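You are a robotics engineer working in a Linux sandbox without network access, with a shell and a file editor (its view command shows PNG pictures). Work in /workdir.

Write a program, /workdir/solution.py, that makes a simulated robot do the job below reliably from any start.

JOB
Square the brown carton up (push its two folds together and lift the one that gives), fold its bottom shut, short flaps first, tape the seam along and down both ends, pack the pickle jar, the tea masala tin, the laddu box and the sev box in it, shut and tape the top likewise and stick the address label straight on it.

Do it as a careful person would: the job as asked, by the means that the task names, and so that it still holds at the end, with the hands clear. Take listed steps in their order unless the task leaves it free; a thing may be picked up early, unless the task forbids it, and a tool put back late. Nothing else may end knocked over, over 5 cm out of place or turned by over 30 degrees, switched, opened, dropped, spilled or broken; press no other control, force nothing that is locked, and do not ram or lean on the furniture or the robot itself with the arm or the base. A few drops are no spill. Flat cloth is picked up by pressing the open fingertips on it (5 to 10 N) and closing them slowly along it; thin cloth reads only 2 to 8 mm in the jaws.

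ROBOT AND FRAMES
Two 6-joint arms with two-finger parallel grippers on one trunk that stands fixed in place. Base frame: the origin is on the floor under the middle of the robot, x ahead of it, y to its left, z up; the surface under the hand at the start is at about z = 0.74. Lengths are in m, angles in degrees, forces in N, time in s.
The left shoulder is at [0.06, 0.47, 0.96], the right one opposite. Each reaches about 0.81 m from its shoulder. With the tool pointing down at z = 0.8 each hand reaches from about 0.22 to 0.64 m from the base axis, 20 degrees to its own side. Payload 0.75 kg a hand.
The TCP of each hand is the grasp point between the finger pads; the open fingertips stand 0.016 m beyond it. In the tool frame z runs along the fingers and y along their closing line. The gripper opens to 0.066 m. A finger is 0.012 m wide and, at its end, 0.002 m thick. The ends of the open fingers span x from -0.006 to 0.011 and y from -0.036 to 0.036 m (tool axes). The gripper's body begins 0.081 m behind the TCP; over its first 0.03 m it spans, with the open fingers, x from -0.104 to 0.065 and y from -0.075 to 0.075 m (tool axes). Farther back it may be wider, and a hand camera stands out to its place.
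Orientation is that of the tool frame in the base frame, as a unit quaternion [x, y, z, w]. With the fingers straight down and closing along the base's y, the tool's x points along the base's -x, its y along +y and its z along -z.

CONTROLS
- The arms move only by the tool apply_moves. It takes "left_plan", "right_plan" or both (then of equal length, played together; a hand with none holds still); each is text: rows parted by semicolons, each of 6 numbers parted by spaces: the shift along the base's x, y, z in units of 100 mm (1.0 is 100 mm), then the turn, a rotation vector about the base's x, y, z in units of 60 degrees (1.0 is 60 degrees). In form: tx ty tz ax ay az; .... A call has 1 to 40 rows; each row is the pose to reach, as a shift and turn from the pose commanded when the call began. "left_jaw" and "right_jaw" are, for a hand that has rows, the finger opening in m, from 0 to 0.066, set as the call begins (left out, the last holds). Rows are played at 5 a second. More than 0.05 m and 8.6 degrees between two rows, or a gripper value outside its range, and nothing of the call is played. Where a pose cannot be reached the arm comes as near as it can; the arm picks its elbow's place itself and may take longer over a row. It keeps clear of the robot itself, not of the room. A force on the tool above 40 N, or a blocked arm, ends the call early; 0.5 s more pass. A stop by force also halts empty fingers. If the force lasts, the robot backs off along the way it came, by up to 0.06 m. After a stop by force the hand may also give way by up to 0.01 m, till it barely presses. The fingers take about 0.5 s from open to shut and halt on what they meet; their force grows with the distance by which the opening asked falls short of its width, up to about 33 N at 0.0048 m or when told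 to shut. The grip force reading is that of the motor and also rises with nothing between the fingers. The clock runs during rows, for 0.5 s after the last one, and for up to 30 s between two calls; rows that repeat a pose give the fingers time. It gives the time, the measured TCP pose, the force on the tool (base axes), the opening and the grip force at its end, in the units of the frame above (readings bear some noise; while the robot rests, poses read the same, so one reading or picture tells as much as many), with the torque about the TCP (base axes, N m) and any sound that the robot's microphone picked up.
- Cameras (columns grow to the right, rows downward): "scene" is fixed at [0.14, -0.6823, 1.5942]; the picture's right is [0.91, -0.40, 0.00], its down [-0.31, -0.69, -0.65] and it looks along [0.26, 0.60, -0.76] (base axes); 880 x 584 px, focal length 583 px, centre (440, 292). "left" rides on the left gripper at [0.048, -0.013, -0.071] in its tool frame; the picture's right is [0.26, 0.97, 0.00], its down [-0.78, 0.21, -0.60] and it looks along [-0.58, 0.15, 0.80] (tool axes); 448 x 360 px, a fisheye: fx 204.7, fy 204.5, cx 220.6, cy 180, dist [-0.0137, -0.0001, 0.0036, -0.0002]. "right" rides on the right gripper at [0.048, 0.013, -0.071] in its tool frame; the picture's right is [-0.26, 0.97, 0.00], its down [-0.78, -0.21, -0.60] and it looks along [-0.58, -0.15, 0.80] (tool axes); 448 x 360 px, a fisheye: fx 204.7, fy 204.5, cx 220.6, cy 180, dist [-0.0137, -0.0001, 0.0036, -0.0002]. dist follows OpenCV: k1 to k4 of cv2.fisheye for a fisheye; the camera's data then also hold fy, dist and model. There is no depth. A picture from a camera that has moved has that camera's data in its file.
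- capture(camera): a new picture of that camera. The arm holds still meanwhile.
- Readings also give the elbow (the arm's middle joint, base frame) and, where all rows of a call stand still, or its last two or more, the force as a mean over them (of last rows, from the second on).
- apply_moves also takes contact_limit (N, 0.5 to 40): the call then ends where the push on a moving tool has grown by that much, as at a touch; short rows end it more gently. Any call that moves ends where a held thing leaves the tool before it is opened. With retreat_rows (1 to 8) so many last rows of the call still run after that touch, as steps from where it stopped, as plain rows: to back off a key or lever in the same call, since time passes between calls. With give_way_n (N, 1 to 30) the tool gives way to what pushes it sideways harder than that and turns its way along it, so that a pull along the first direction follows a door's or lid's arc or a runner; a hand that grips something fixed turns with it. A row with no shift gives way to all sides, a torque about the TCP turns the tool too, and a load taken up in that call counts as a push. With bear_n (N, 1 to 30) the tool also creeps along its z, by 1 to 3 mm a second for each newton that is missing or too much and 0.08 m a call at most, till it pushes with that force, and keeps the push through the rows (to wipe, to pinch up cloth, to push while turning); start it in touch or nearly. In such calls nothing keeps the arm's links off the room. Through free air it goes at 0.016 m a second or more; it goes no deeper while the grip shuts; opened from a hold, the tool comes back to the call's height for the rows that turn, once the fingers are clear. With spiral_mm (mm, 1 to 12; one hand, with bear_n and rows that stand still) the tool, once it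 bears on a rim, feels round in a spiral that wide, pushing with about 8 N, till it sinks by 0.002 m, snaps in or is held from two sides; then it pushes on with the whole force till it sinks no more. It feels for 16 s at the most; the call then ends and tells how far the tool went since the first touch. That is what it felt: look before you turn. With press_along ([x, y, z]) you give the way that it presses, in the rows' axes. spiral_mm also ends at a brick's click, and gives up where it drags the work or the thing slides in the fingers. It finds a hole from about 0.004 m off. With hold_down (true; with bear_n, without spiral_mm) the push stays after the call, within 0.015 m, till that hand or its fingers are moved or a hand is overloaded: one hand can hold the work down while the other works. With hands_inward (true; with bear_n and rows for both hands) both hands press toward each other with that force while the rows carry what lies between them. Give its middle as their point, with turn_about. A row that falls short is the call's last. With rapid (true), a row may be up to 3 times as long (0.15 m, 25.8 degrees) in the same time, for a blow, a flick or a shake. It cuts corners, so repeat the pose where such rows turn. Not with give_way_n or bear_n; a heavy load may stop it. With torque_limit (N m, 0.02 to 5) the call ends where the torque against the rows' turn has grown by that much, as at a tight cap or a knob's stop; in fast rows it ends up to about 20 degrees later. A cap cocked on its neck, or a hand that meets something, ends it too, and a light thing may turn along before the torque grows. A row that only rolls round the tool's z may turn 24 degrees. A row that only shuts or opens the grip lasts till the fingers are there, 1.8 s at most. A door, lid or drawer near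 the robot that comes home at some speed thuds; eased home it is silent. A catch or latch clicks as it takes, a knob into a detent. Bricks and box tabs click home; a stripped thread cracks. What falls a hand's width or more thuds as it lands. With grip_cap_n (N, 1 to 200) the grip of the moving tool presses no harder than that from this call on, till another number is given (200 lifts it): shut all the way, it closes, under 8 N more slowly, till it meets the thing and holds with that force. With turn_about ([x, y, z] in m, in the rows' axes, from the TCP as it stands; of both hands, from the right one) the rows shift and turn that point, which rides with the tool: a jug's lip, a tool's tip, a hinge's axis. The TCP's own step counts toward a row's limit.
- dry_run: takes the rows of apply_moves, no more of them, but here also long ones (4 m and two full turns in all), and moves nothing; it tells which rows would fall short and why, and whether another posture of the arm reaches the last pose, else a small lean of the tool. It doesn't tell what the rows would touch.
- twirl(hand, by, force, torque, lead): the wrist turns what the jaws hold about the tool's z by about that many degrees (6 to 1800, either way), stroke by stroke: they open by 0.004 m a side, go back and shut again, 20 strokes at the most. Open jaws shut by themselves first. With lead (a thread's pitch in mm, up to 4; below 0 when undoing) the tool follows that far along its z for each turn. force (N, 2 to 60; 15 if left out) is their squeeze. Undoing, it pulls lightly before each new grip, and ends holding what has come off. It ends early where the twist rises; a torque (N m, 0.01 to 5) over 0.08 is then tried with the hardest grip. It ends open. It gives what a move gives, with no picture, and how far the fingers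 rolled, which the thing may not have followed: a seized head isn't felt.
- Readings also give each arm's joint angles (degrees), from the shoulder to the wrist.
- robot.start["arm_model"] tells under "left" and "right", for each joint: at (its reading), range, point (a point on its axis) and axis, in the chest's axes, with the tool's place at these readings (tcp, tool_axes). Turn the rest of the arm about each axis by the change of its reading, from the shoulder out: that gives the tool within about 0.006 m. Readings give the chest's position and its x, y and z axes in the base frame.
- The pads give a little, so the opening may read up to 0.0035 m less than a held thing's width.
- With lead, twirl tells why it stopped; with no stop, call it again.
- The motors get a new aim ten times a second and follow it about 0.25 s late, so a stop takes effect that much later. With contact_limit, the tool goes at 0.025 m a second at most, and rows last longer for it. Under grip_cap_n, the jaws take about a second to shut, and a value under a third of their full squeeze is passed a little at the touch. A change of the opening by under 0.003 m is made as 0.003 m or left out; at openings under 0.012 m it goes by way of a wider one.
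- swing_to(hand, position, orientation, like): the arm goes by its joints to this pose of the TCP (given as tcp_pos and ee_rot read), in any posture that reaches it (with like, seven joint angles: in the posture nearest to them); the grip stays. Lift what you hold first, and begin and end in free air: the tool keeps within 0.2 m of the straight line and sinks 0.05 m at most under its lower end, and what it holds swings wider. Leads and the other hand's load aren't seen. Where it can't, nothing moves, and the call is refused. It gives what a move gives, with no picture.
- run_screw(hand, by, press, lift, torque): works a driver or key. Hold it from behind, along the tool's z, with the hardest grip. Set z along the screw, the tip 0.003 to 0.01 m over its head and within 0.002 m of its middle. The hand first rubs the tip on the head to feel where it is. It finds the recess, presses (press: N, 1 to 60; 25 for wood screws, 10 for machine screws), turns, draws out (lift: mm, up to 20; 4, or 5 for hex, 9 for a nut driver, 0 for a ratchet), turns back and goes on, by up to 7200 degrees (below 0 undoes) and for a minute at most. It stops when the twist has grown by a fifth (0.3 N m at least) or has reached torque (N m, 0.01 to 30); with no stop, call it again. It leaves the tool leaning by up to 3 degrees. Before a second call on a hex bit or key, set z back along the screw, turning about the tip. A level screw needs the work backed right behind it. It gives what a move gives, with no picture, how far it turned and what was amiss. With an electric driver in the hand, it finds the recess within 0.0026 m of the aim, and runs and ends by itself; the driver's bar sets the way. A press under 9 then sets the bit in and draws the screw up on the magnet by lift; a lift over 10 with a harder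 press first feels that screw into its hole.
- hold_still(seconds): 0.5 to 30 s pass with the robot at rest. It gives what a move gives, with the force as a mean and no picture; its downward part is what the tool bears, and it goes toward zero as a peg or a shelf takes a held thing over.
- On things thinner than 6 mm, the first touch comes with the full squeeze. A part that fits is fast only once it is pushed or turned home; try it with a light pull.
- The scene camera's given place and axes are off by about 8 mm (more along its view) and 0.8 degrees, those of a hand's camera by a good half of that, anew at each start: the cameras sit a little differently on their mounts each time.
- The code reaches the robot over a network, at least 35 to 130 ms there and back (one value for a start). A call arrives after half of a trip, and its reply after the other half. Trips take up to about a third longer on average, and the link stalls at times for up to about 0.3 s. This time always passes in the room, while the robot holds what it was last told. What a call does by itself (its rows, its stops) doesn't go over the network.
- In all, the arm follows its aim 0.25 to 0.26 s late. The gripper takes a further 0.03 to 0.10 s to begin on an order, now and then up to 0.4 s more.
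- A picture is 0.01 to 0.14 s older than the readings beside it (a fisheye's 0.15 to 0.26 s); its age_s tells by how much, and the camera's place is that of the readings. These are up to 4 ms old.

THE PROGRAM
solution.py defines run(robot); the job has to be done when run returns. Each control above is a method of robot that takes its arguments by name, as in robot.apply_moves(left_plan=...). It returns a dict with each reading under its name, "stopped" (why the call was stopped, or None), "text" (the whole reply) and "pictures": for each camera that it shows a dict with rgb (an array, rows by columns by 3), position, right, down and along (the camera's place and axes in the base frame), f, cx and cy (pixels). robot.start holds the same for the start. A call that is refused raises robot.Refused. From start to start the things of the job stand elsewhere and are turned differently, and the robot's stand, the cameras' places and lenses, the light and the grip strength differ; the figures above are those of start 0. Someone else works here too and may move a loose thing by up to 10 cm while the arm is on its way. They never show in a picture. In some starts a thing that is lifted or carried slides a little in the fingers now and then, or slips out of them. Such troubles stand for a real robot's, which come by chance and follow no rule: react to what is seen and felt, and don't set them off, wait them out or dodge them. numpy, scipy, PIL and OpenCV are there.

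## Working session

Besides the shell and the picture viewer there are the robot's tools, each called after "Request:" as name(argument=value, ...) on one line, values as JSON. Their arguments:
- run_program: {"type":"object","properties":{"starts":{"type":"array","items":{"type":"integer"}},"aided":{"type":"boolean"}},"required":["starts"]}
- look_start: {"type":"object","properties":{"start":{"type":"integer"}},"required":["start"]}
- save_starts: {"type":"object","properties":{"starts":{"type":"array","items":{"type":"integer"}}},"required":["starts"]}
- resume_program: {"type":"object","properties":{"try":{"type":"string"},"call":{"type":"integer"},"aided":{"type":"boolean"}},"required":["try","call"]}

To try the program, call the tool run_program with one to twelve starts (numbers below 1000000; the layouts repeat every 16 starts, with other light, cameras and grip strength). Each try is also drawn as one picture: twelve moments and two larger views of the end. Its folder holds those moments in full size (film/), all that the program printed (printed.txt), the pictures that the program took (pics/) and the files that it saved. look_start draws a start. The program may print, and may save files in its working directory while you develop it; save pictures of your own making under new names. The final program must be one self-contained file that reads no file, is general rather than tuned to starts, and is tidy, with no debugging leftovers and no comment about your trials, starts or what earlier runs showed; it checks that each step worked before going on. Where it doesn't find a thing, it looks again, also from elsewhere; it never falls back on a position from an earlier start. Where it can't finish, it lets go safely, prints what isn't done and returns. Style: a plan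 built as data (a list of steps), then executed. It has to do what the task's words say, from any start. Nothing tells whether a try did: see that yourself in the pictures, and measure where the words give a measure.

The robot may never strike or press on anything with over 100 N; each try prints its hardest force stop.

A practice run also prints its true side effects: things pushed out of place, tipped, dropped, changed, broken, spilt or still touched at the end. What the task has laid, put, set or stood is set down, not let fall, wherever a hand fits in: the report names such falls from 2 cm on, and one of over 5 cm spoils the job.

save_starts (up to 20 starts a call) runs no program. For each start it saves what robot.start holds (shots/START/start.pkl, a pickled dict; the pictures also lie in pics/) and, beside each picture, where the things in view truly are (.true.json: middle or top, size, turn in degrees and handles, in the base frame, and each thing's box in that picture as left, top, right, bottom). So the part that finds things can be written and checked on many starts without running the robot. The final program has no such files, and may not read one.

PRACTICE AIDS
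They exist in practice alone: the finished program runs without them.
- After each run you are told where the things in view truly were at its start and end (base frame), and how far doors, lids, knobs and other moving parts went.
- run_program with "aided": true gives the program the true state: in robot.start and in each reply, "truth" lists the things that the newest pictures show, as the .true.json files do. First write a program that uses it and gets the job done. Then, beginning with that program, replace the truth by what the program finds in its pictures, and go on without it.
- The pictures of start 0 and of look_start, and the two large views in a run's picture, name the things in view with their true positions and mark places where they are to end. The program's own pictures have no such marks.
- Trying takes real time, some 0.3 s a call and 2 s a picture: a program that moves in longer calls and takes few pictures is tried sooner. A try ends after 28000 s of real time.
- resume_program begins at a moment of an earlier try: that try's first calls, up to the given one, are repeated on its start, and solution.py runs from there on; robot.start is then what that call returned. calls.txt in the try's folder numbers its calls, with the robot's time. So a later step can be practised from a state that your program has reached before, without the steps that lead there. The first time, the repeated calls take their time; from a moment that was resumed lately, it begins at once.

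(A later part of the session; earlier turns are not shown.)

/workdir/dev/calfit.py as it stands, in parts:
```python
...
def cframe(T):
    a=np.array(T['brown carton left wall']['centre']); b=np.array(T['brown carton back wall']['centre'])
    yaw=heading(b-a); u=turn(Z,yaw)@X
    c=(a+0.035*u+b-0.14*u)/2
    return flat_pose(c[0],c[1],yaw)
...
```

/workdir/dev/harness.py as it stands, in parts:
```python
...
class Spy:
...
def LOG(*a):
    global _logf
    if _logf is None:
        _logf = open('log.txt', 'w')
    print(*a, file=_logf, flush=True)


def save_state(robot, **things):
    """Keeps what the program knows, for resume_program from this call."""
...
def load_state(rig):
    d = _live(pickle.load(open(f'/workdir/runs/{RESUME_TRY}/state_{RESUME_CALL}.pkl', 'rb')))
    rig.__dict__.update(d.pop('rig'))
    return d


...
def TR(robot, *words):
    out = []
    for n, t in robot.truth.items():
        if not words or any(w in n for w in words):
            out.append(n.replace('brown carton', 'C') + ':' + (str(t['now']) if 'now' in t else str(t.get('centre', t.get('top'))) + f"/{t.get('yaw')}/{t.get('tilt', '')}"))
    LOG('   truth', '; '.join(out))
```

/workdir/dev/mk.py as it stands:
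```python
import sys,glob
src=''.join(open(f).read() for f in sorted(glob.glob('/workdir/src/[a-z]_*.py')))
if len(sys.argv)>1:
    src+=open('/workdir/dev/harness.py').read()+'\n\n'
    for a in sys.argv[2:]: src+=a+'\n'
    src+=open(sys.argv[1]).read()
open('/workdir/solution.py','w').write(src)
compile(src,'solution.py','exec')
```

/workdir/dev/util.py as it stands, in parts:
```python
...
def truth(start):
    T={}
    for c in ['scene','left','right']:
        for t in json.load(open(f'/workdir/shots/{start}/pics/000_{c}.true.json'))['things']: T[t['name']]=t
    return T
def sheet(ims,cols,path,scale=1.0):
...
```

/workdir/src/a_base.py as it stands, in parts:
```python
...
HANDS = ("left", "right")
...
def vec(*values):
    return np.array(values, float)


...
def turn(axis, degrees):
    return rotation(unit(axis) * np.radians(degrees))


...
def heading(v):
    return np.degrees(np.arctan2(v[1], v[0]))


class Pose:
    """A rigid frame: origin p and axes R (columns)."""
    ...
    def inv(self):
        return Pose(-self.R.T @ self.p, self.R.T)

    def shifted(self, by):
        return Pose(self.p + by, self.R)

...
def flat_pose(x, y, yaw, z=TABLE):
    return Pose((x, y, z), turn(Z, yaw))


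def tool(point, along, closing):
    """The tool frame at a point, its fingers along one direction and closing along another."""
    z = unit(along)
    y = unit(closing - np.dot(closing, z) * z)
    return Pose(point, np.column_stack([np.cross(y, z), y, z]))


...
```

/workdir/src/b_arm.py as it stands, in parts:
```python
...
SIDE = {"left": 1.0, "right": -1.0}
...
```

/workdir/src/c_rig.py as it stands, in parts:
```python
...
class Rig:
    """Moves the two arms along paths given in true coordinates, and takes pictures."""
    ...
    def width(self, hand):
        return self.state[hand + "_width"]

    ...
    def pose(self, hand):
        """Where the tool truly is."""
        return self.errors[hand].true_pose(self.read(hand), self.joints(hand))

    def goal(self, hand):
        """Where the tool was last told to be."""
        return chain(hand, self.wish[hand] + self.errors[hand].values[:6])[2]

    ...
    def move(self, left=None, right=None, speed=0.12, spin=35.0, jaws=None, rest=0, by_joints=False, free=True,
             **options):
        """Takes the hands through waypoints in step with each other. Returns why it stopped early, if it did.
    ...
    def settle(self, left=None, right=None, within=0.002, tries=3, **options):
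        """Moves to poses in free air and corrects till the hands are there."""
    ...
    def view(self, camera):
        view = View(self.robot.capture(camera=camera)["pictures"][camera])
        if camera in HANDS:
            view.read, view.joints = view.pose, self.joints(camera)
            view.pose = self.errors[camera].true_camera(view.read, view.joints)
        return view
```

```bash
cd /workdir; cut -c1-260 runs/008_start8/log.txt; cd dev; python3 show.py -b 50 -c 4 -crop 250,130,650,450
```

```text
[[-1.     0.006  0.   ]
 [ 0.006  1.     0.   ]
 [ 0.     0.    -1.   ]] [[-1.      0.0053  0.0028]
 [ 0.006   0.8829  0.4695]
 [-0.      0.4695 -0.8829]] (array([36.39  , 38.1559, 94.2749, -0.    , 47.5692, 36.0473]), np.float64(0.1522461585792635)) (array([ 32.3574,  36.2453, 100.9793,  43.6964,  34.8803,  -2.07  ]), np.float64(0.17650451043490972))
   mv 33 ('l', [-5, 5, -6, 1, 1, -1], [-3, 3, 0]) ('r', [3, -5, -6, -1, 0, 0], [-3, -2, 1])
   mv 34 ('l', [-1, -1, 1, 0, 0, 0], [-3, 2, 0]) ('r', [0, 1, 1, 1, 1, 0], [2, 1, -2])
   mv 35 ('l', [-1, 4, 0, 0, 0, 0], [0, -1, 2]) ('r', [-4, -2, 0, 0, 0, 0], [1, 1, 2])
   mv 36 ('l', [1, -3, 2, 0, 0, 0], [-2, 2, 2]) ('r', [4, 4, 7, 1, 0, 0], [-7, -1, 9])
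   mv 40 ('l', [1, 1, 0, 0, 0, 0], [-3, 6, 1]) ('r', [6, -7, 2, 0, 0, -1], [-7, -12, 11])
   truth C inside:[0.383, 0.091, 0.813]/-90.0/; C left wall:2.0; C right wall:2.0; C back wall:178.0
== state saved at call 42  t 63.4
   mv 43 ('l', [1, 4, 0, 1, 0, 0], [-5, 11, 4]) ('r', [7, -8, -7, -1, 0, 0], [0, -9, -2])
   truth C inside:[0.383, 0.094, 0.817]/-90.0/; C left wall:2.0; C right wall:2.0; C back wall:178.0
   mv 46 ('l', [6, 14, 0, 1, 0, 0], [-6, 17, 8]) ('r', [8, -13, -6, -1, 0, -1], [5, -7, -1])
   truth C inside:[0.387, 0.099, 0.828]/-90.0/; C left wall:2.0; C right wall:2.0; C back wall:178.0
   mv 49 ('l', [1, 0, 0, 0, 0, 0], [3, -2, -1]) ('r', [3, -1, -4, 0, 0, 0], [2, 1, -2])
   truth C inside:[0.383, 0.068, 0.852]/-90.0/; C left wall:2.0; C right wall:2.0; C back wall:178.0
  [52] stopped: stopped in row 6 (left hand): the force on the tool passed its limit at 40 N (the readings are from after the stop); the commanded pose is now the measured one
   truth C inside:[0.387, 0.056, 0.856]/-90.0/; C left wall:2.0; C right wall:2.0; C back wall:178.0
  [55] stopped: stopped in row 6 (left hand): the force on the tool passed its limit at 47 N (the readings are from after the stop); the commanded pose is now the measured one
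   truth C inside:[0.394, 0.048, 0.856]/-90.0/; C left wall:2.1; C right wall:2.0; C back wall:177.9
   mv 58 ('r', [0, 1, 3, 0, 0, 0], [3, 0, -1])
   truth C inside:[0.393, 0.01, 0.83]/-90.0/; C left wall:2.0; C right wall:2.0; C back wall:178.0
   truth C inside:[0.393, 0.009, 0.83]/-90.0/; C left wall:2.0; C right wall:2.0; C back wall:178.0
/workdir/runs/008_start8 10
```

View /workdir/tmp/a.png

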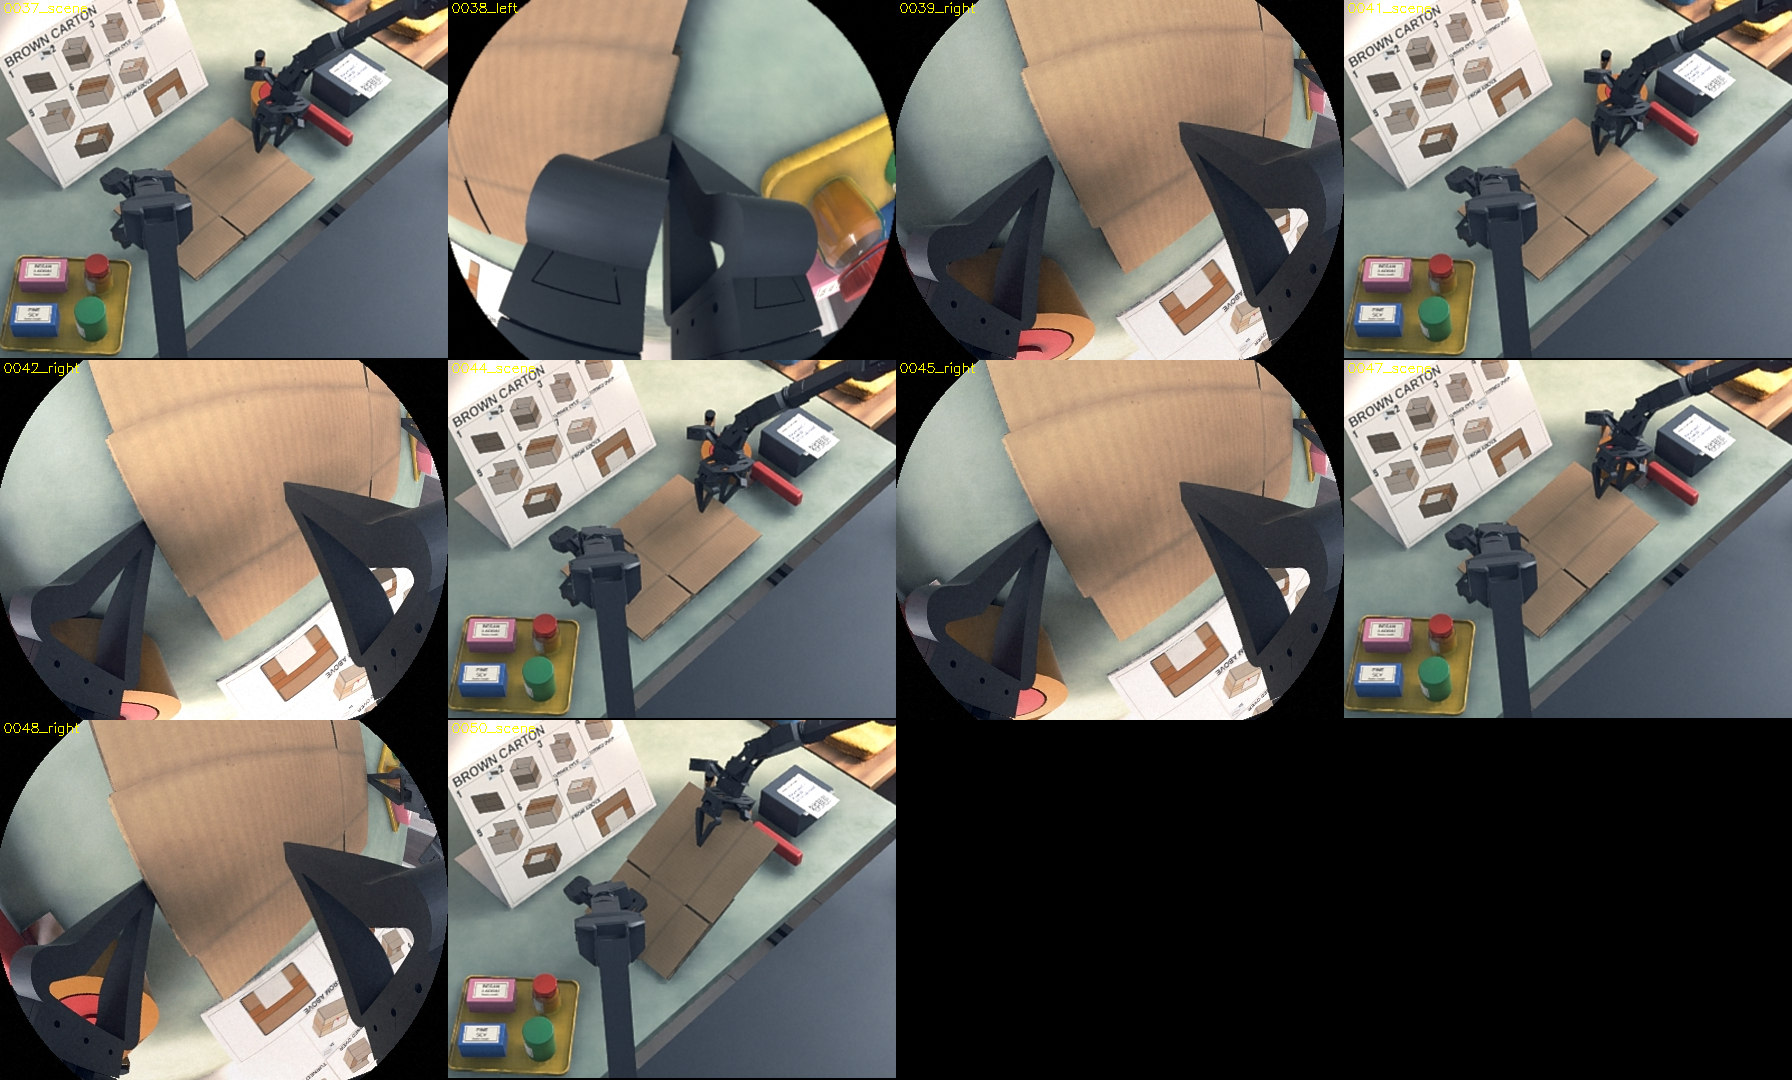

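```bash
cd /workdir; cat > dev/e_4.py <<'E'
def run(robot):
    robot=Spy(robot); rig=Rig(robot); S=load_state(rig); C=S['C']
    u,v=C.R[:,0],C.R[:,1]
    def pad(h,p,a):
        s=SIDE[h]
        R=turn(v,-a*s); T=tool(p,R@-Z,R@-u)
        return T.shifted(T.R@vec(0,-s*0.033,-0.016))
    def tips(): return [(C.inv()@(rig.pose(h)@vec(0,SIDE[h]*0.033,0.016))*1000).round(1) for h in HANDS]
    first=True
    for zl,zr in ((0.003,0.009),(0.001,0.011),(0.005,0.007),(0.003,0.004)):
        L=pad('left',C@vec(-0.185,0,zl),15); R=pad('right',C@vec(0.185,0,zr),15)
        if first: rig.move(left=L.shifted(Z*0.08),right=R.shifted(Z*0.07),by_joints=True); first=False
        rig.move(left=L.shifted(Z*0.012),right=R.shifted(Z*0.012),speed=0.06,rest=1)
        rig.settle(left=L,right=R,speed=0.03,within=0.001,tries=3)
        LOG('TRY',zl,zr,tips())
        for sq in (0.013,0.022,0.031,0.040):
            st=rig.move(left=L.shifted(u*sq),right=R.shifted(-u*sq),speed=0.03,rest=2,free=False)
            rig.view('right'); LOG(tips()); TR(robot,'left wall','back wall')
            if st or robot.truth['brown carton back wall']['now']<170: break
        rig.view('scene')
        if robot.truth['brown carton back wall']['now']<170: break
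        rig.move(left=L.shifted(Z*0.005),right=R.shifted(Z*0.005),speed=0.04,rest=1)
    save_state(robot,rig=rig,C=C)
E
python3 dev/mk.py dev/e_4.py 'RESUME_CALL=32' "RESUME_TRY='006_start8'"
```

```text
(no output)
```

Request:
resume_program(try="006_start8", call=32, aided=true)

```text
start 8: the program ran to its end; ended at 109 s after 59 calls; force stops 2, the hardest at 40 N; side effects: parcel back is still touched; picture: runs/009_start8/film.png
truly, at the start (base frame, m): brown carton middle [0.424, 0.09, 0.742], turned -90.0 degrees; pickle jar middle [0.429, 0.327, 0.78], turned 140.0 degrees; brown carton inside top [0.382, 0.09, 0.813], turned -90.0 degrees; tea masala tin middle [0.365, 0.398, 0.779], turned 126.0 degrees; laddu box middle [0.506, 0.395, 0.764], turned 135.0 degrees; sev box middle [0.442, 0.467, 0.766], turned 135.0 degrees; address label middle [0.393, -0.395, 0.815], turned -90.0 degrees; brown carton back bottom flap middle [0.341, -0.05, 0.751], turned to 0.0 degrees (shut 90.0, open 0.0); brown carton back wall middle [0.425, -0.05, 0.751], turned to 178.0 degrees (shut 90.0, open 0.0); brown carton front bottom flap middle [0.341, 0.09, 0.742], turned to 0.0 degrees (shut 90.0, open 0.0); brown carton left bottom flap middle [0.345, 0.125, 0.748], turned to 0.0 degrees (shut 90.0, open 0.0); brown carton left wall middle [0.424, 0.125, 0.748], turned to 2.0 degrees (shut 90.0, open 0.0); brown carton back top flap middle [0.508, -0.05, 0.751], turned to 0.0 degrees (shut 90.0, open 0.0); brown carton front top flap middle [0.508, 0.09, 0.742], turned to 0.0 degrees (shut 90.0, open 0.0); brown carton left top flap middle [0.504, 0.125, 0.748], turned to 0.0 degrees (shut 90.0, open 0.0); yellow tray middle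 [0.438, 0.399, 0.746], turned 132.0 degrees
truly, at the end (base frame, m): pickle jar middle [0.429, 0.327, 0.78], turned 140.0 degrees; brown carton inside top [0.4, 0.072, 0.817], turned -90.0 degrees; tea masala tin middle [0.365, 0.398, 0.779], turned 126.0 degrees; laddu box middle [0.506, 0.395, 0.764], turned 135.0 degrees; sev box middle [0.442, 0.467, 0.766], turned 135.0 degrees; address label middle [0.393, -0.395, 0.815], turned -90.0 degrees; brown carton left wall middle [0.441, 0.11, 0.752], turned to 2.0 degrees (shut 90.0, open 0.0); brown carton back wall middle [0.443, -0.065, 0.749], turned to 178.0 degrees (shut 90.0, open 0.0); brown carton left bottom flap middle [0.362, 0.109, 0.752], turned to 0.0 degrees (shut 90.0, open 0.0); brown carton back bottom flap middle [0.359, -0.066, 0.749], turned to 0.0 degrees (shut 90.0, open 0.0); brown carton left top flap middle [0.521, 0.11, 0.752], turned to 0.0 degrees (shut 90.0, open 0.0); brown carton front bottom flap middle [0.358, 0.074, 0.745], turned to 0.1 degrees (shut 90.0, open 0.0); brown carton back top flap middle [0.526, -0.065, 0.749], turned to 0.0 degrees (shut 90.0, open 0.0); red tape gun middle [0.46, -0.254, 0.769], turned 0.0 degrees; brown carton front top flap middle [0.526, 0.075, 0.745], turned to 0.1 degrees (shut 90.0, open 0.0); yellow tray middle [0.438, 0.399, 0.746], turned 132.0 degrees
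truly, parts that move: brown carton back bottom flap turns from 90 (shut) to 0 (open) degrees: 0 at the start, 0 to 0 on the way, 0 at the end; brown carton back wall turns from 90 (shut) to 0 (open) degrees: 178 at the start, 178 to 178 on the way, 178 at the end; brown carton front bottom flap turns from 90 (shut) to 0 (open) degrees: 0 at the start, 0 to 0.1 on the way, 0.1 at the end; brown carton left bottom flap turns from 90 (shut) to 0 (open) degrees: 0 at the start, 0 to 0 on the way, 0 at the end; brown carton left wall turns from 90 (shut) to 0 (open) degrees: 2 at the start, 2 to 2 on the way, 2 at the end; brown carton back top flap turns from 90 (shut) to 0 (open) degrees: 0 at the start, 0 to 0 on the way, 0 at the end; brown carton front top flap turns from 90 (shut) to 0 (open) degrees: 0 at the start, 0 to 0.1 on the way, 0.1 at the end; brown carton left top flap turns from 90 (shut) to 0 (open) degrees: 0 at the start, 0 to 0 on the way, 0 at the end
```

```bash
cd /workdir; cut -c1-200 $(ls -d runs/* | tail -1)/log.txt | sed 's/array//g'
```

```text
   mv 33 ('l', [-5, 5, -5, 1, 1, 0], [-3, 2, 0]) ('r', [3, -6, -6, -1, 0, 0], [-3, -2, 1])
   mv 34 ('l', [-3, 1, 0, 0, 0, 0], [0, 0, 2]) ('r', [-2, 1, 0, 0, 0, 0], [1, 0, 1])
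   mv 35 ('l', [4, 0, 1, 0, 0, 0], [-3, 0, 2]) ('r', [0, -2, -1, 0, 0, 0], [1, 2, 2])
   mv 36 ('l', [0, 2, -2, 0, 0, 0], [7, -3, 3]) ('r', [-1, 0, -1, 0, 0, 0], [-4, -2, 1])
   mv 37 ('l', [-3, 0, -1, 0, 1, 0], [-1, 0, -1]) ('r', [4, 1, 1, 1, 0, -1], [-1, 0, 1])
   mv 38 ('l', [3, 0, 2, 0, 0, 0], [-2, 0, 0]) ('r', [-4, -2, -2, -1, 1, 1], [2, 1, 0])
TRY 0.003 0.009 [([-185. ,    3.1,    4.5]), ([187.1,  -3.5,   7.6])]
   mv 39 ('l', [-1, 2, 1, 0, 0, 0], [-3, 6, 2]) ('r', [1, -3, 2, 0, 0, 0], [-3, -6, 4])
[([-174.4,   -1.4,    3.8]), ([174.9,   1. ,  11. ])]
   truth C left wall:2.0; C back wall:178.0
   mv 41 ('l', [1, 11, 0, 1, 0, 1], [-6, 14, 5]) ('r', [5, -11, 2, -1, 0, -1], [-8, -17, 9])
[([-174.4,    0.9,    3.4]), ([174.4,   4.5,  11. ])]
   truth C left wall:2.0; C back wall:178.0
   mv 43 ('l', [5, 20, -1, 2, 1, 1], [-10, 25, 12]) ('r', [9, -20, 1, -1, 0, -1], [-9, -23, 11])
[([-174.3,    3.8,    2.8]), ([174.4,   8.4,  10.7])]
   truth C left wall:2.0; C back wall:178.0
  [45] stopped: stopped in row 4 (right hand): the force on the tool passed its limit at 40 N (the readings are from after the stop); the commanded pose is now the measured one
[([-174.2,    5.8,    3. ]), ([174.9,  12.3,  10.4])]
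   truth C left wall:2.0; C back wall:178.0
   mv 48 ('l', [0, 1, 2, 0, 0, 0], [2, -2, -3]) ('r', [0, 1, 1, 0, 0, 0], [4, 4, -2])
   mv 49 ('l', [0, 0, 0, 0, 0, 0], [0, 0, -2]) ('r', [1, -2, -1, 0, 0, 0], [3, 3, -3])
   mv 50 ('l', [2, -1, 2, 0, -1, 0], [0, 0, 1]) ('r', [-1, 3, 0, 0, 0, 0], [1, 0, 1])
   mv 51 ('l', [0, 0, 0, 0, 0, 0], [-2, 2, 4]) ('r', [1, -1, 1, 0, 0, 0], [-3, -3, 1])
   mv 52 ('r', [-3, -1, -4, 0, 0, 0], [2, 2, 0])
   mv 53 ('r', [0, 0, 0, 0, 0, 0], [-1, -2, -1])
TRY 0.001 0.011 [([-185.2,    0.6,    0.9]), ([185.6,   0.5,  11.1])]
   mv 54 ('l', [0, 1, 0, 0, 0, 0], [-2, 4, 4]) ('r', [3, 2, 5, 0, -1, 0], [-4, -3, 2])
[([-173.2,    0.3,    0.8]), ([170. ,   3.3,  15.6])]
   truth C left wall:2.0; C back wall:178.0
   mv 56 ('l', [0, 1, -1, 0, 0, 0], [-2, 4, 3]) ('r', [2, 2, 4, 0, -1, 0], [-3, -2, 1])
[([-164.5,    0.4,    0.5]), ([161.2,   1.9,  14.6])]
   truth C left wall:2.0; C back wall:178.0
   mv 58 ('l', [0, 4, -1, 1, 0, 0], [-3, 6, 5]) ('r', [1, 2, 6, 0, -1, 0], [-3, -3, 1])
[([-157.8,    0. ,    0.5]), ([152.3,   1.6,  16.5])]
   truth C left wall:2.0; C back wall:178.0
   mv 60 ('l', [2, 2, -1, 0, 0, 0], [-2, 4, 5]) ('r', [2, 2, 5, 0, -1, 0], [-3, -2, 1])
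[([-147.6,    1.8,    0.5]), ([142.7,   2.6,  16.1])]
   truth C left wall:2.0; C back wall:178.0
   mv 63 ('l', [-3, 0, -2, 0, 0, 0], [4, -2, -2]) ('r', [3, 3, 6, 1, 0, 0], [5, 2, -3])
   mv 64 ('l', [3, -1, 1, 0, 0, 0], [-1, 0, -3]) ('r', [-2, -2, 0, 0, 0, 0], [4, 4, -2])
   mv 65 ('l', [-2, 1, -3, 0, 0, 0], [1, 0, 2]) ('r', [3, 2, 3, 1, 0, 0], [-6, -4, 8])
   mv 66 ('l', [0, -2, 0, 0, 0, 0], [-2, 0, 0]) ('r', [2, 2, 2, 0, -1, 0], [6, 3, 13])
   mv 67 ('l', [-1, 2, -3, 0, 0, 1], [2, -2, -1]) ('r', [2, 1, 2, 1, 0, 0], [7, 5, 11])
   mv 68 ('l', [2, -1, 5, 0, -1, -1], [0, 1, -3]) ('r', [1, 1, 2, 0, 0, 0], [9, 7, 14])
TRY 0.005 0.007 [([-183.6,    2.8,    9.8]), ([184.3,   1.5,   9. ])]
   mv 69 ('l', [-1, -1, 0, 0, 0, 0], [-4, 2, 0]) ('r', [2, -9, 1, -1, 1, 0], [-4, -10, 16])
[([-171.3,   -1. ,    4.7]), ([181.3,   1.3,   8.8])]
   truth C left wall:2.0; C back wall:178.0
   mv 71 ('l', [-1, -1, -1, 0, 0, 0], [-3, 2, 1]) ('r', [3, -10, 1, -1, 1, -1], [-4, -11, 16])
[([-161.5,   -1.4,    4.2]), ([173.5,   2.3,   9. ])]
   truth C left wall:2.0; C back wall:178.0
   mv 73 ('l', [0, 5, -1, 0, 0, 0], [-4, 8, 3]) ('r', [3, -16, 1, -2, 1, -1], [-6, -18, 21])
[([-159.6,    0. ,    4.1]), ([170.3,   2.7,   9. ])]
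   truth C left wall:2.0; C back wall:178.0
   mv 75 ('l', [3, 13, -3, 1, 1, 1], [-5, 14, 6]) ('r', [5, -18, 1, -2, 1, -1], [-7, -20, 23])
[([-158.8,    2. ,    2.1]), ([163.9,   4.3,   9.3])]
   truth C left wall:2.0; C back wall:178.0
   mv 78 ('l', [-2, 2, -1, 0, 0, 1], [3, -3, -1]) ('r', [-6, 1, -3, -1, 1, 0], [2, 5, 2])
   mv 79 ('l', [2, -1, 2, 0, 0, 0], [-1, 1, -2]) ('r', [0, -5, -7, -1, 0, 0], [1, 1, -1])
   mv 80 ('l', [-2, 1, -2, 0, 0, 0], [2, 0, 2]) ('r', [0, 1, 5, 0, 0, 0], [-2, -3, 9])
   mv 81 ('l', [2, -2, 2, 0, 0, 0], [-3, 1, 1]) ('r', [1, 1, 5, 1, 0, -1], [-4, -3, 20])
   mv 82 ('l', [0, 2, -2, 0, 0, 0], [1, -1, 0]) ('r', [0, 2, 5, 0, 0, 0], [-9, -7, 23])
   mv 83 ('l', [-2, 0, -2, 1, 0, -1], [-1, 1, -1]) ('r', [0, 2, 5, 0, 0, 0], [-12, -8, 28])
TRY 0.003 0.004 [([-185.1,   -1.7,    1.3]), ([183.2,   0.4,   9. ])]
   mv 84 ('l', [0, -2, 3, -1, 0, 0], [-3, 2, 1]) ('r', [5, -6, 5, 0, 0, 0], [-12, -15, 30])
[([-170.2,   -0. ,    6. ]), ([177.6,   5.6,   8.8])]
   truth C left wall:2.0; C back wall:178.0
   mv 86 ('l', [1, -1, 3, -1, 0, 0], [-3, 3, 1]) ('r', [9, -9, 5, 0, -1, 0], [-9, -16, 29])
[([-161.9,    1. ,    5.7]), ([171.6,   9. ,   9.4])]
   truth C left wall:2.0; C back wall:178.0
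  [88] stopped: stopped in row 4 (right hand): the force on the tool passed its limit at 40 N (the readings are from after the stop); the commanded pose is now the measured one
[([-159.5,    2.1,    4.8]), ([169.2,   9.9,   9.5])]
   truth C left wall:2.0; C back wall:178.0
   mv 91 ('l', [0, 0, 2, 0, 0, 0], [3, -3, -2]) ('r', [1, 1, 1, 0, 0, 0], [4, 3, -1])
== state saved at call 91  t 108.7
```

```bash
cd /workdir; cat > dev/e_4.py <<'E'
def run(robot):
    robot=Spy(robot); rig=Rig(robot); S=load_state(rig); C=S['C']
    u,v=C.R[:,0],C.R[:,1]
    def pad(h,p,a):
        s=SIDE[h]
        R=turn(v,-a*s); T=tool(p,R@-Z,R@-u)
        return T.shifted(T.R@vec(0,-s*0.033,-0.016))
    def tips(): return [(C.inv()@(rig.pose(h)@vec(0,SIDE[h]*0.033,0.016))*1000).round(1).tolist() for h in HANDS]
    zl,zr=0.003,0.008
    L=pad('left',C@vec(-0.185,0,zl),15); R=pad('right',C@vec(0.185,0,zr),15)
    rig.move(left=L.shifted(Z*0.08),right=R.shifted(Z*0.07),by_joints=True)
    rig.move(left=L.shifted(Z*0.012),right=R.shifted(Z*0.012),speed=0.06,rest=1)
    rig.settle(left=L,right=R,speed=0.03,within=0.001,tries=3)
    LOG('TRY',zl,zr,tips())
    for sq,lift in ((0.013,0),(0.018,0.002),(0.018,0.012),(0.024,0.016),(0.030,0.02),(0.034,0.03),(0.037,0.04)):
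        st=rig.move(left=L.shifted(u*sq),right=R.shifted(-u*sq+Z*lift),speed=0.03,rest=2,free=False)
        rig.view('right'); LOG(tips()); TR(robot,'left wall','back wall','inside')
        if sq==0.013: save_state(robot,rig=rig,C=C)
        if st: break
    rig.view('scene')
    save_state(robot,rig=rig,C=C)
E
python3 dev/mk.py dev/e_4.py 'RESUME_CALL=32' "RESUME_TRY='006_start8'"
```

```text
(no output)
```

Request:
resume_program(try="006_start8", call=32, aided=true)

```text
start 8: the program ran to its end; ended at 72 s after 21 calls; force stops 0; side effects: parcel is still touched; parcel right is still touched; parcel back is still touched; parcel left is still touched; picture: runs/010_start8/film.png
truly, at the start (base frame, m): brown carton middle [0.424, 0.09, 0.742], turned -90.0 degrees; pickle jar middle [0.429, 0.327, 0.78], turned 140.0 degrees; brown carton inside top [0.382, 0.09, 0.813], turned -90.0 degrees; tea masala tin middle [0.365, 0.398, 0.779], turned 126.0 degrees; laddu box middle [0.506, 0.395, 0.764], turned 135.0 degrees; sev box middle [0.442, 0.467, 0.766], turned 135.0 degrees; address label middle [0.393, -0.395, 0.815], turned -90.0 degrees; brown carton back bottom flap middle [0.341, -0.05, 0.751], turned to 0.0 degrees (shut 90.0, open 0.0); brown carton back wall middle [0.425, -0.05, 0.751], turned to 178.0 degrees (shut 90.0, open 0.0); brown carton front bottom flap middle [0.341, 0.09, 0.742], turned to 0.0 degrees (shut 90.0, open 0.0); brown carton left bottom flap middle [0.345, 0.125, 0.748], turned to 0.0 degrees (shut 90.0, open 0.0); brown carton left wall middle [0.424, 0.125, 0.748], turned to 2.0 degrees (shut 90.0, open 0.0); brown carton back top flap middle [0.508, -0.05, 0.751], turned to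 0.0 degrees (shut 90.0, open 0.0); brown carton front top flap middle [0.508, 0.09, 0.742], turned to 0.0 degrees (shut 90.0, open 0.0); brown carton left top flap middle [0.504, 0.125, 0.748], turned to 0.0 degrees (shut 90.0, open 0.0); yellow tray middle [0.438, 0.399, 0.746], turned 132.0 degrees
truly, at the end (base frame, m): pickle jar middle [0.429, 0.327, 0.78], turned 140.0 degrees; brown carton inside top [0.391, 0.09, 0.819], turned -89.0 degrees; tea masala tin middle [0.365, 0.398, 0.779], turned 126.0 degrees; laddu box middle [0.506, 0.395, 0.764], turned 135.0 degrees; sev box middle [0.442, 0.467, 0.766], turned 135.0 degrees; address label middle [0.393, -0.395, 0.815], turned -90.0 degrees; brown carton left wall middle [0.433, 0.123, 0.757], turned to 6.7 degrees (shut 90.0, open 0.0); brown carton back wall middle [0.435, -0.051, 0.775], turned to 173.3 degrees (shut 90.0, open 0.0); brown carton left bottom flap middle [0.353, 0.122, 0.757], turned to 0.0 degrees (shut 90.0, open 0.0); brown carton left top flap middle [0.513, 0.124, 0.757], turned to 0.0 degrees (shut 90.0, open 0.0); brown carton right bottom flap middle [0.355, -0.088, 0.765], turned to -0.0 degrees (shut 90.0, open 0.0); brown carton front bottom flap middle [0.35, 0.086, 0.747], turned to 0.0 degrees (shut 90.0, open 0.0); brown carton back bottom flap middle [0.351, -0.052, 0.775], turned to 0.0 degrees (shut 90.0, open 0.0); brown carton front top flap middle [0.517, 0.088, 0.747], turned to 0.0 degrees (shut 90.0, open 0.0); brown carton back top flap middle [0.519, -0.05, 0.775], turned to 0.0 degrees (shut 90.0, open 0.0); red tape gun middle [0.46, -0.254, 0.769], turned 0.0 degrees
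truly, parts that move: brown carton back bottom flap turns from 90 (shut) to 0 (open) degrees: 0 at the start, 0 to 0 on the way, 0 at the end; brown carton back wall turns from 90 (shut) to 0 (open) degrees: 178 at the start, 170.7 to 178 on the way, 173.3 at the end; brown carton front bottom flap turns from 90 (shut) to 0 (open) degrees: 0 at the start, 0 to 0 on the way, 0 at the end; brown carton left bottom flap turns from 90 (shut) to 0 (open) degrees: 0 at the start, 0 to 0 on the way, 0 at the end; brown carton left wall turns from 90 (shut) to 0 (open) degrees: 2 at the start, 2 to 9.3 on the way, 6.7 at the end; brown carton back top flap turns from 90 (shut) to 0 (open) degrees: 0 at the start, 0 to 0 on the way, 0 at the end; brown carton front top flap turns from 90 (shut) to 0 (open) degrees: 0 at the start, 0 to 0 on the way, 0 at the end; brown carton left top flap turns from 90 (shut) to 0 (open) degrees: 0 at the start, 0 to 0 on the way, 0 at the end
```

```bash
cd /workdir; cut -c1-200 $(ls -d runs/* | tail -1)/log.txt | sed 's/array//g' | tail -n +6
```

```text
   mv 38 ('r', [1, 1, -1, 0, -1, 0], [0, -1, 0])
TRY 0.003 0.008 [[-185.5, 0.1, 3.6], [183.9, 1.7, 7.5]]
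   mv 39 ('l', [1, 2, 1, 0, 0, 0], [-3, 5, 2]) ('r', [-1, -3, 1, 0, 0, 0], [-4, -6, 2])
[[-174.2, 1.2, 4.2], [174.9, -1.3, 9.1]]
   truth C inside:[0.383, 0.09, 0.814]/-90.0/; C left wall:2.0; C back wall:178.0
== state saved at call 40  t 63.6
   mv 41 ('l', [2, 7, 0, 1, 0, 0], [-3, 8, 2]) ('r', [0, -8, -1, -1, 0, 0], [-4, -8, 0])
[[-174.2, 2.0, 3.7], [175.1, -0.4, 9.6]]
   truth C inside:[0.383, 0.089, 0.813]/-90.0/; C left wall:2.0; C back wall:178.0
   mv 43 ('l', [2, 6, 0, 1, 0, 0], [-2, 10, 2]) ('r', [1, -8, -2, -1, 1, 0], [0, -7, -3])
[[-173.8, 2.2, 3.7], [175.1, 1.4, 18.3]]
   truth C inside:[0.384, 0.091, 0.816]/-90.0/; C left wall:2.0; C back wall:178.0
   mv 45 ('l', [4, 12, 0, 1, 0, 0], [-6, 15, 6]) ('r', [4, -13, -3, -1, 0, 0], [-1, -11, -2])
[[-173.5, 3.9, 3.5], [174.3, 3.7, 21.8]]
   truth C inside:[0.386, 0.089, 0.814]/-90.0/; C left wall:6.0; C back wall:174.0
   mv 47 ('l', [7, 17, -1, 2, 0, 1], [-8, 21, 9]) ('r', [7, -19, -2, -2, 0, 0], [-3, -19, 1])
[[-172.8, 6.0, 3.2], [174.2, 6.9, 26.8]]
   truth C inside:[0.388, 0.088, 0.813]/-90.0/; C left wall:9.0; C back wall:171.0
   mv 49 ('l', [9, 20, -1, 2, 0, 1], [-8, 24, 12]) ('r', [8, -23, -7, -3, 1, 0], [1, -19, -2])
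[[-172.0, 8.1, 3.1], [174.6, 8.0, 32.2]]
   truth C inside:[0.39, 0.088, 0.815]/-90.0/; C left wall:9.3; C back wall:170.7
   mv 51 ('l', [10, 23, -1, 2, 0, 1], [-8, 27, 14]) ('r', [11, -26, -10, -3, 1, 0], [-1, -21, -3])
[[-171.5, 9.2, 3.0], [175.1, 10.3, 39.5]]
   truth C inside:[0.391, 0.09, 0.819]/-89.0/; C left wall:6.7; C back wall:173.3
== state saved at call 53  t 72.2
```

```bash
cd /workdir
cat > dev/e_4.py <<'E'
def run(robot):
    robot=Spy(robot); rig=Rig(robot); S=load_state(rig); C=S['C']
    u,v=C.R[:,0],C.R[:,1]
    def pad(h,p,a,s_=0,w=0.033):
        s=SIDE[h]
        R=turn(v,-a*s); T=tool(p,R@-Z,R@-u)
        return T.shifted(T.R@vec(0,-s*w,s_-0.016))
    def tips(): return [(C.inv()@(rig.pose(h)@vec(0,SIDE[h]*rig.width(h)/2,0.016))*1000).round(1).tolist() for h in HANDS]
    def show(): rig.view('right'); LOG(tips()); TR(robot,'left wall','inside')
    def fold(th,d=0): return vec(0.035+d+0.14*np.cos(np.radians(th)),0,0.004+0.14*np.sin(np.radians(th)))
    def pair(th,sq,lift):
        a=max(15,th+9)
        return pad('left',C@vec(-0.175+sq,0,0.003),a),pad('right',C@(fold(th)+vec(-sq,0,lift)),a)
    P=[pair(*x) for x in ((2,0.01,0.001),(4,0.016,0.003),(8,0.016,0.004),(13,0.01,0.004))]
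    rig.move(left=[p[0] for p in P],right=[p[1] for p in P],speed=0.02,rest=2,free=False); show()
    L,R=pair(13,-0.01,0.002)
    rig.move(left=L,right=R,speed=0.03,rest=3); show()
    rig.view('scene')
    save_state(robot,rig=rig,C=C)
    L2=pad('left',C@vec(-0.185,0,0.002),0,w=0)
    rig.move(left=L.shifted(Z*0.03),speed=0.05)
    rig.move(left=L2.shifted(Z*0.04),speed=0.05,jaws={'left':0},rest=2)
    rig.move(left=L2,speed=0.04,rest=1)
    th=robot.truth['brown carton left wall']['now']
    if th<5: return
    def pair2(t):
        d=0.14*(1-np.cos(np.radians(t)))*0.9
        return (pad('left',C@vec(-0.176+d+0.002,0,0.002+max(0,t-90)*0.001),np.clip(t-48,0,60),w=0),
                pad('right',C@(fold(t,d)+vec(-0.002,0,-0.002)),np.interp(t,[0,20,90],[25,28,45]),np.interp(t,[2,15,90],[0.006,0.012,0.03])))
    rig.move(right=pair2(th)[1].shifted(u*0.012),speed=0.04,rest=1)
    for a0,a1 in ((th,30),(30,60),(60,90),(90,110)):
        P=[pair2(a) for a in np.linspace(a0,a1,6)]
        rig.move(left=[p[0] for p in P],right=[p[1] for p in P],speed=0.04,rest=1,free=False)
        rig.view('scene');show()
    save_state(robot,rig=rig,C=C)
    rig.move(right=rig.goal('right').shifted(u*0.1+Z*0.03),speed=0.05,rest=1)
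    rig.view('scene');show()
    rig.state=robot.hold_still(seconds=5); show()
E
python3 dev/mk.py dev/e_4.py 'RESUME_CALL=40' "RESUME_TRY='010_start8'"
```

```text
(no output)
```

Request:
resume_program(try="010_start8", call=40, aided=true)

```text
start 8: the program ran to its end; ended at 74 s after 8 calls; force stops 0; side effects: none; picture: runs/011_start8/film.png
truly, at the start (base frame, m): brown carton middle [0.424, 0.09, 0.742], turned -90.0 degrees; pickle jar middle [0.429, 0.327, 0.78], turned 140.0 degrees; brown carton inside top [0.382, 0.09, 0.813], turned -90.0 degrees; tea masala tin middle [0.365, 0.398, 0.779], turned 126.0 degrees; laddu box middle [0.506, 0.395, 0.764], turned 135.0 degrees; sev box middle [0.442, 0.467, 0.766], turned 135.0 degrees; address label middle [0.393, -0.395, 0.815], turned -90.0 degrees; brown carton back bottom flap middle [0.341, -0.05, 0.751], turned to 0.0 degrees (shut 90.0, open 0.0); brown carton back wall middle [0.425, -0.05, 0.751], turned to 178.0 degrees (shut 90.0, open 0.0); brown carton front bottom flap middle [0.341, 0.09, 0.742], turned to 0.0 degrees (shut 90.0, open 0.0); brown carton left bottom flap middle [0.345, 0.125, 0.748], turned to 0.0 degrees (shut 90.0, open 0.0); brown carton left wall middle [0.424, 0.125, 0.748], turned to 2.0 degrees (shut 90.0, open 0.0); brown carton back top flap middle [0.508, -0.05, 0.751], turned to 0.0 degrees (shut 90.0, open 0.0); brown carton front top flap middle [0.508, 0.09, 0.742], turned to 0.0 degrees (shut 90.0, open 0.0); brown carton left top flap middle [0.504, 0.125, 0.748], turned to 0.0 degrees (shut 90.0, open 0.0); yellow tray middle [0.438, 0.399, 0.746], turned 132.0 degrees
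truly, at the end (base frame, m): pickle jar middle [0.429, 0.327, 0.78], turned 140.0 degrees; brown carton inside top [0.383, 0.09, 0.813], turned -90.0 degrees; tea masala tin middle [0.365, 0.398, 0.779], turned 126.0 degrees; laddu box middle [0.506, 0.395, 0.764], turned 135.0 degrees; sev box middle [0.442, 0.467, 0.766], turned 135.0 degrees; address label middle [0.393, -0.395, 0.815], turned -90.0 degrees; brown carton left wall middle [0.425, 0.126, 0.748], turned to 2.0 degrees (shut 90.0, open 0.0); brown carton back wall middle [0.425, -0.049, 0.751], turned to 178.0 degrees (shut 90.0, open 0.0); brown carton left bottom flap middle [0.345, 0.126, 0.748], turned to 0.0 degrees (shut 90.0, open 0.0); brown carton right bottom flap middle [0.345, -0.085, 0.744], turned to -0.0 degrees (shut 90.0, open 0.0); brown carton left top flap middle [0.505, 0.126, 0.748], turned to 0.0 degrees (shut 90.0, open 0.0); brown carton back bottom flap middle [0.341, -0.049, 0.751], turned to 0.0 degrees (shut 90.0, open 0.0); red tape gun middle [0.46, -0.254, 0.769], turned 0.0 degrees; brown carton back top flap middle [0.509, -0.049, 0.751], turned to 0.0 degrees (shut 90.0, open 0.0); brown carton front bottom flap middle [0.341, 0.09, 0.742], turned to 0.1 degrees (shut 90.0, open 0.0); brown carton front top flap middle [0.509, 0.09, 0.742], turned to 0.0 degrees (shut 90.0, open 0.0)
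truly, parts that move: brown carton back bottom flap turns from 90 (shut) to 0 (open) degrees: 0 at the start, 0 to 0 on the way, 0 at the end; brown carton back wall turns from 90 (shut) to 0 (open) degrees: 178 at the start, 169.8 to 178 on the way, 178 at the end; brown carton front bottom flap turns from 90 (shut) to 0 (open) degrees: 0 at the start, 0 to 0.1 on the way, 0.1 at the end; brown carton left bottom flap turns from 90 (shut) to 0 (open) degrees: 0 at the start, 0 to 0 on the way, 0 at the end; brown carton left wall turns from 90 (shut) to 0 (open) degrees: 2 at the start, 2 to 10.2 on the way, 2 at the end; brown carton back top flap turns from 90 (shut) to 0 (open) degrees: 0 at the start, 0 to 0 on the way, 0 at the end; brown carton front top flap turns from 90 (shut) to 0 (open) degrees: 0 at the start, 0 to 0 on the way, 0 at the end; brown carton left top flap turns from 90 (shut) to 0 (open) degrees: 0 at the start, 0 to 0 on the way, 0 at the end
```

```bash
cd /workdir; cut -c1-200 $(ls -d runs/* | tail -1)/log.txt | sed 's/array//g'
```

```text
   mv 41 ('l', [6, 7, 0, 1, 0, 0], [2, 6, 0]) ('r', [4, -11, -4, -1, 0, 0], [4, -6, -1])
[[-172.9, 5.6, 3.3], [173.2, 4.2, 36.2]]
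   truth C inside:[0.387, 0.09, 0.815]/-90.0/; C left wall:10.2
   mv 43 ('l', [0, -1, 1, 0, 0, 0], [3, -3, -2]) ('r', [-1, -1, 1, 0, 0, 0], [2, 2, -2])
[[-183.9, -0.1, 3.8], [182.1, -0.9, 38.8]]
   truth C inside:[0.383, 0.09, 0.813]/-90.0/; C left wall:2.0
== state saved at call 45  t 68.9
   mv 46 ('l', [-1, 1, -1, 0, 0, 0], [-1, 1, -2])
   mv 47 ('l', [2, -3, 3, 0, -1, -1], [-3, 3, 0])
   mv 48 ('l', [-3, 3, -2, 0, 0, 0], [0, 0, 2])
```

```bash
cd /workdir; cat > dev/lay.py <<'E'
from calfit import *
ims=[]
for s in range(16):
    T={}
    for k in (s,s+16):
        for n,t in truth(k).items(): T.setdefault(n,t)
    try: C=cframe(T)
    except KeyError:
        t=T['brown carton']; C=flat_pose(*(np.array(t['centre'][:2])+0.07*(turn(Z,t['yaw'])@X)[:2]),t['yaw'])
    out=f'{s:2d} C {C.p[0]:.2f},{C.p[1]:.2f} yaw {heading(C.R[:,0]):.0f} '
    im=np.full((330,500,3),255,np.uint8)
    px=lambda p:(int((0.62-p[1])*400),int((0.85-p[0])*400))
    def rect(P,a,b,col): cv2.polylines(im,[np.array([px(P@vec(i*a/2,j*b/2,0)) for i,j in((1,1),(1,-1),(-1,-1),(-1,1))])],True,col,1)
    rect(C,0.35,0.236,(150,90,0)); cv2.putText(im,str(s),(5,15),0,0.5,(0,0,0))
    for n,col in (('pickle jar',(255,0,0)),('tea masala tin',(0,150,0)),('laddu box',(255,0,255)),('sev box',(0,0,255)),('yellow tray',(200,180,0)),('address label',(0,0,0)),('red tape gun',(255,0,0))):
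        if n in T:
            t=T[n]; p=C.inv()@np.array(t['centre']); P=flat_pose(*t['centre'][:2],t['yaw'])
            if 'gun' in n:
                G=P@Pose((0.139,-0.055,0)); cv2.circle(im,px(G@vec(-.107,.06,0)),21,col); cv2.circle(im,px(G.p),5,col); rect(G@Pose((-.23,.038,0)),.12,.022,col)
                p=C.inv()@(G@vec(-.107,.06,0)); out+=f' roll {p[0]-0.175:.3f},{p[1]:.2f}'
            elif 'jar' in n or 'tin' in n:
                cv2.circle(im,px(P.p),11,col); out+=f' {n[-3:]} {-p[0]-0.175:.3f},{p[1]:.3f}'
            else: rect(P,*t['size'][:2],col)
    for x in (0.17,0.4,0.6): cv2.line(im,px((x,.6)),px((x,-.6)),(220,220,220))
    for y in (-.47,.47): cv2.circle(im,px((.06,y)),6,(0,0,0),-1)
    ims.append(im); print(out)
sheet(ims,4,'tmp/a.png',0.9)
E
cd dev; python3 lay.py
```

```text
 0 C 0.47,-0.02 yaw -79  jar 0.214,0.164 tin 0.118,0.165 roll 0.130,-0.00
 1 C 0.43,0.05 yaw -91  jar 0.241,0.096 tin 0.157,0.144
 2 C 0.39,0.15 yaw -62  jar 0.034,0.092 tin 0.126,0.117 roll 0.154,-0.08
 3 C 0.42,-0.01 yaw -90  jar 0.109,-0.055 tin 0.176,0.014
 4 C 0.37,0.08 yaw -79  jar 0.101,0.148 tin 0.106,0.052
 5 C 0.41,0.04 yaw -87  jar 0.006,0.136 tin 0.044,0.048 roll 0.147,0.05
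 6 C 0.46,0.05 yaw -99  jar 0.154,-0.019 tin 0.238,0.029 roll 0.140,0.12
 7 C 0.43,0.04 yaw -96  jar 0.093,0.000 tin 0.108,-0.095 roll 0.149,0.06
 8 C 0.42,0.09 yaw -90  jar 0.062,0.006 tin 0.133,-0.057
 9 C 0.38,0.05 yaw -65  jar 0.017,0.152 tin 0.114,0.154
10 C 0.39,-0.07 yaw -72  jar 0.143,0.253 tin 0.063,0.201
11 C 0.46,-0.07 yaw -82  jar 0.222,-0.069 tin 0.258,0.021
12 C 0.43,0.13 yaw -83  jar 0.159,0.075 tin 0.117,0.161 roll 0.137,0.01
13 C 0.37,-0.01 yaw -75  jar 0.057,0.221 tin 0.049,0.125 roll 0.162,-0.01
14 C 0.45,0.08 yaw -104  jar 0.037,-0.023 tin 0.058,-0.117
15 C 0.41,-0.01 yaw -90  jar 0.087,0.000 tin 0.173,-0.042 roll 0.137,0.05
```

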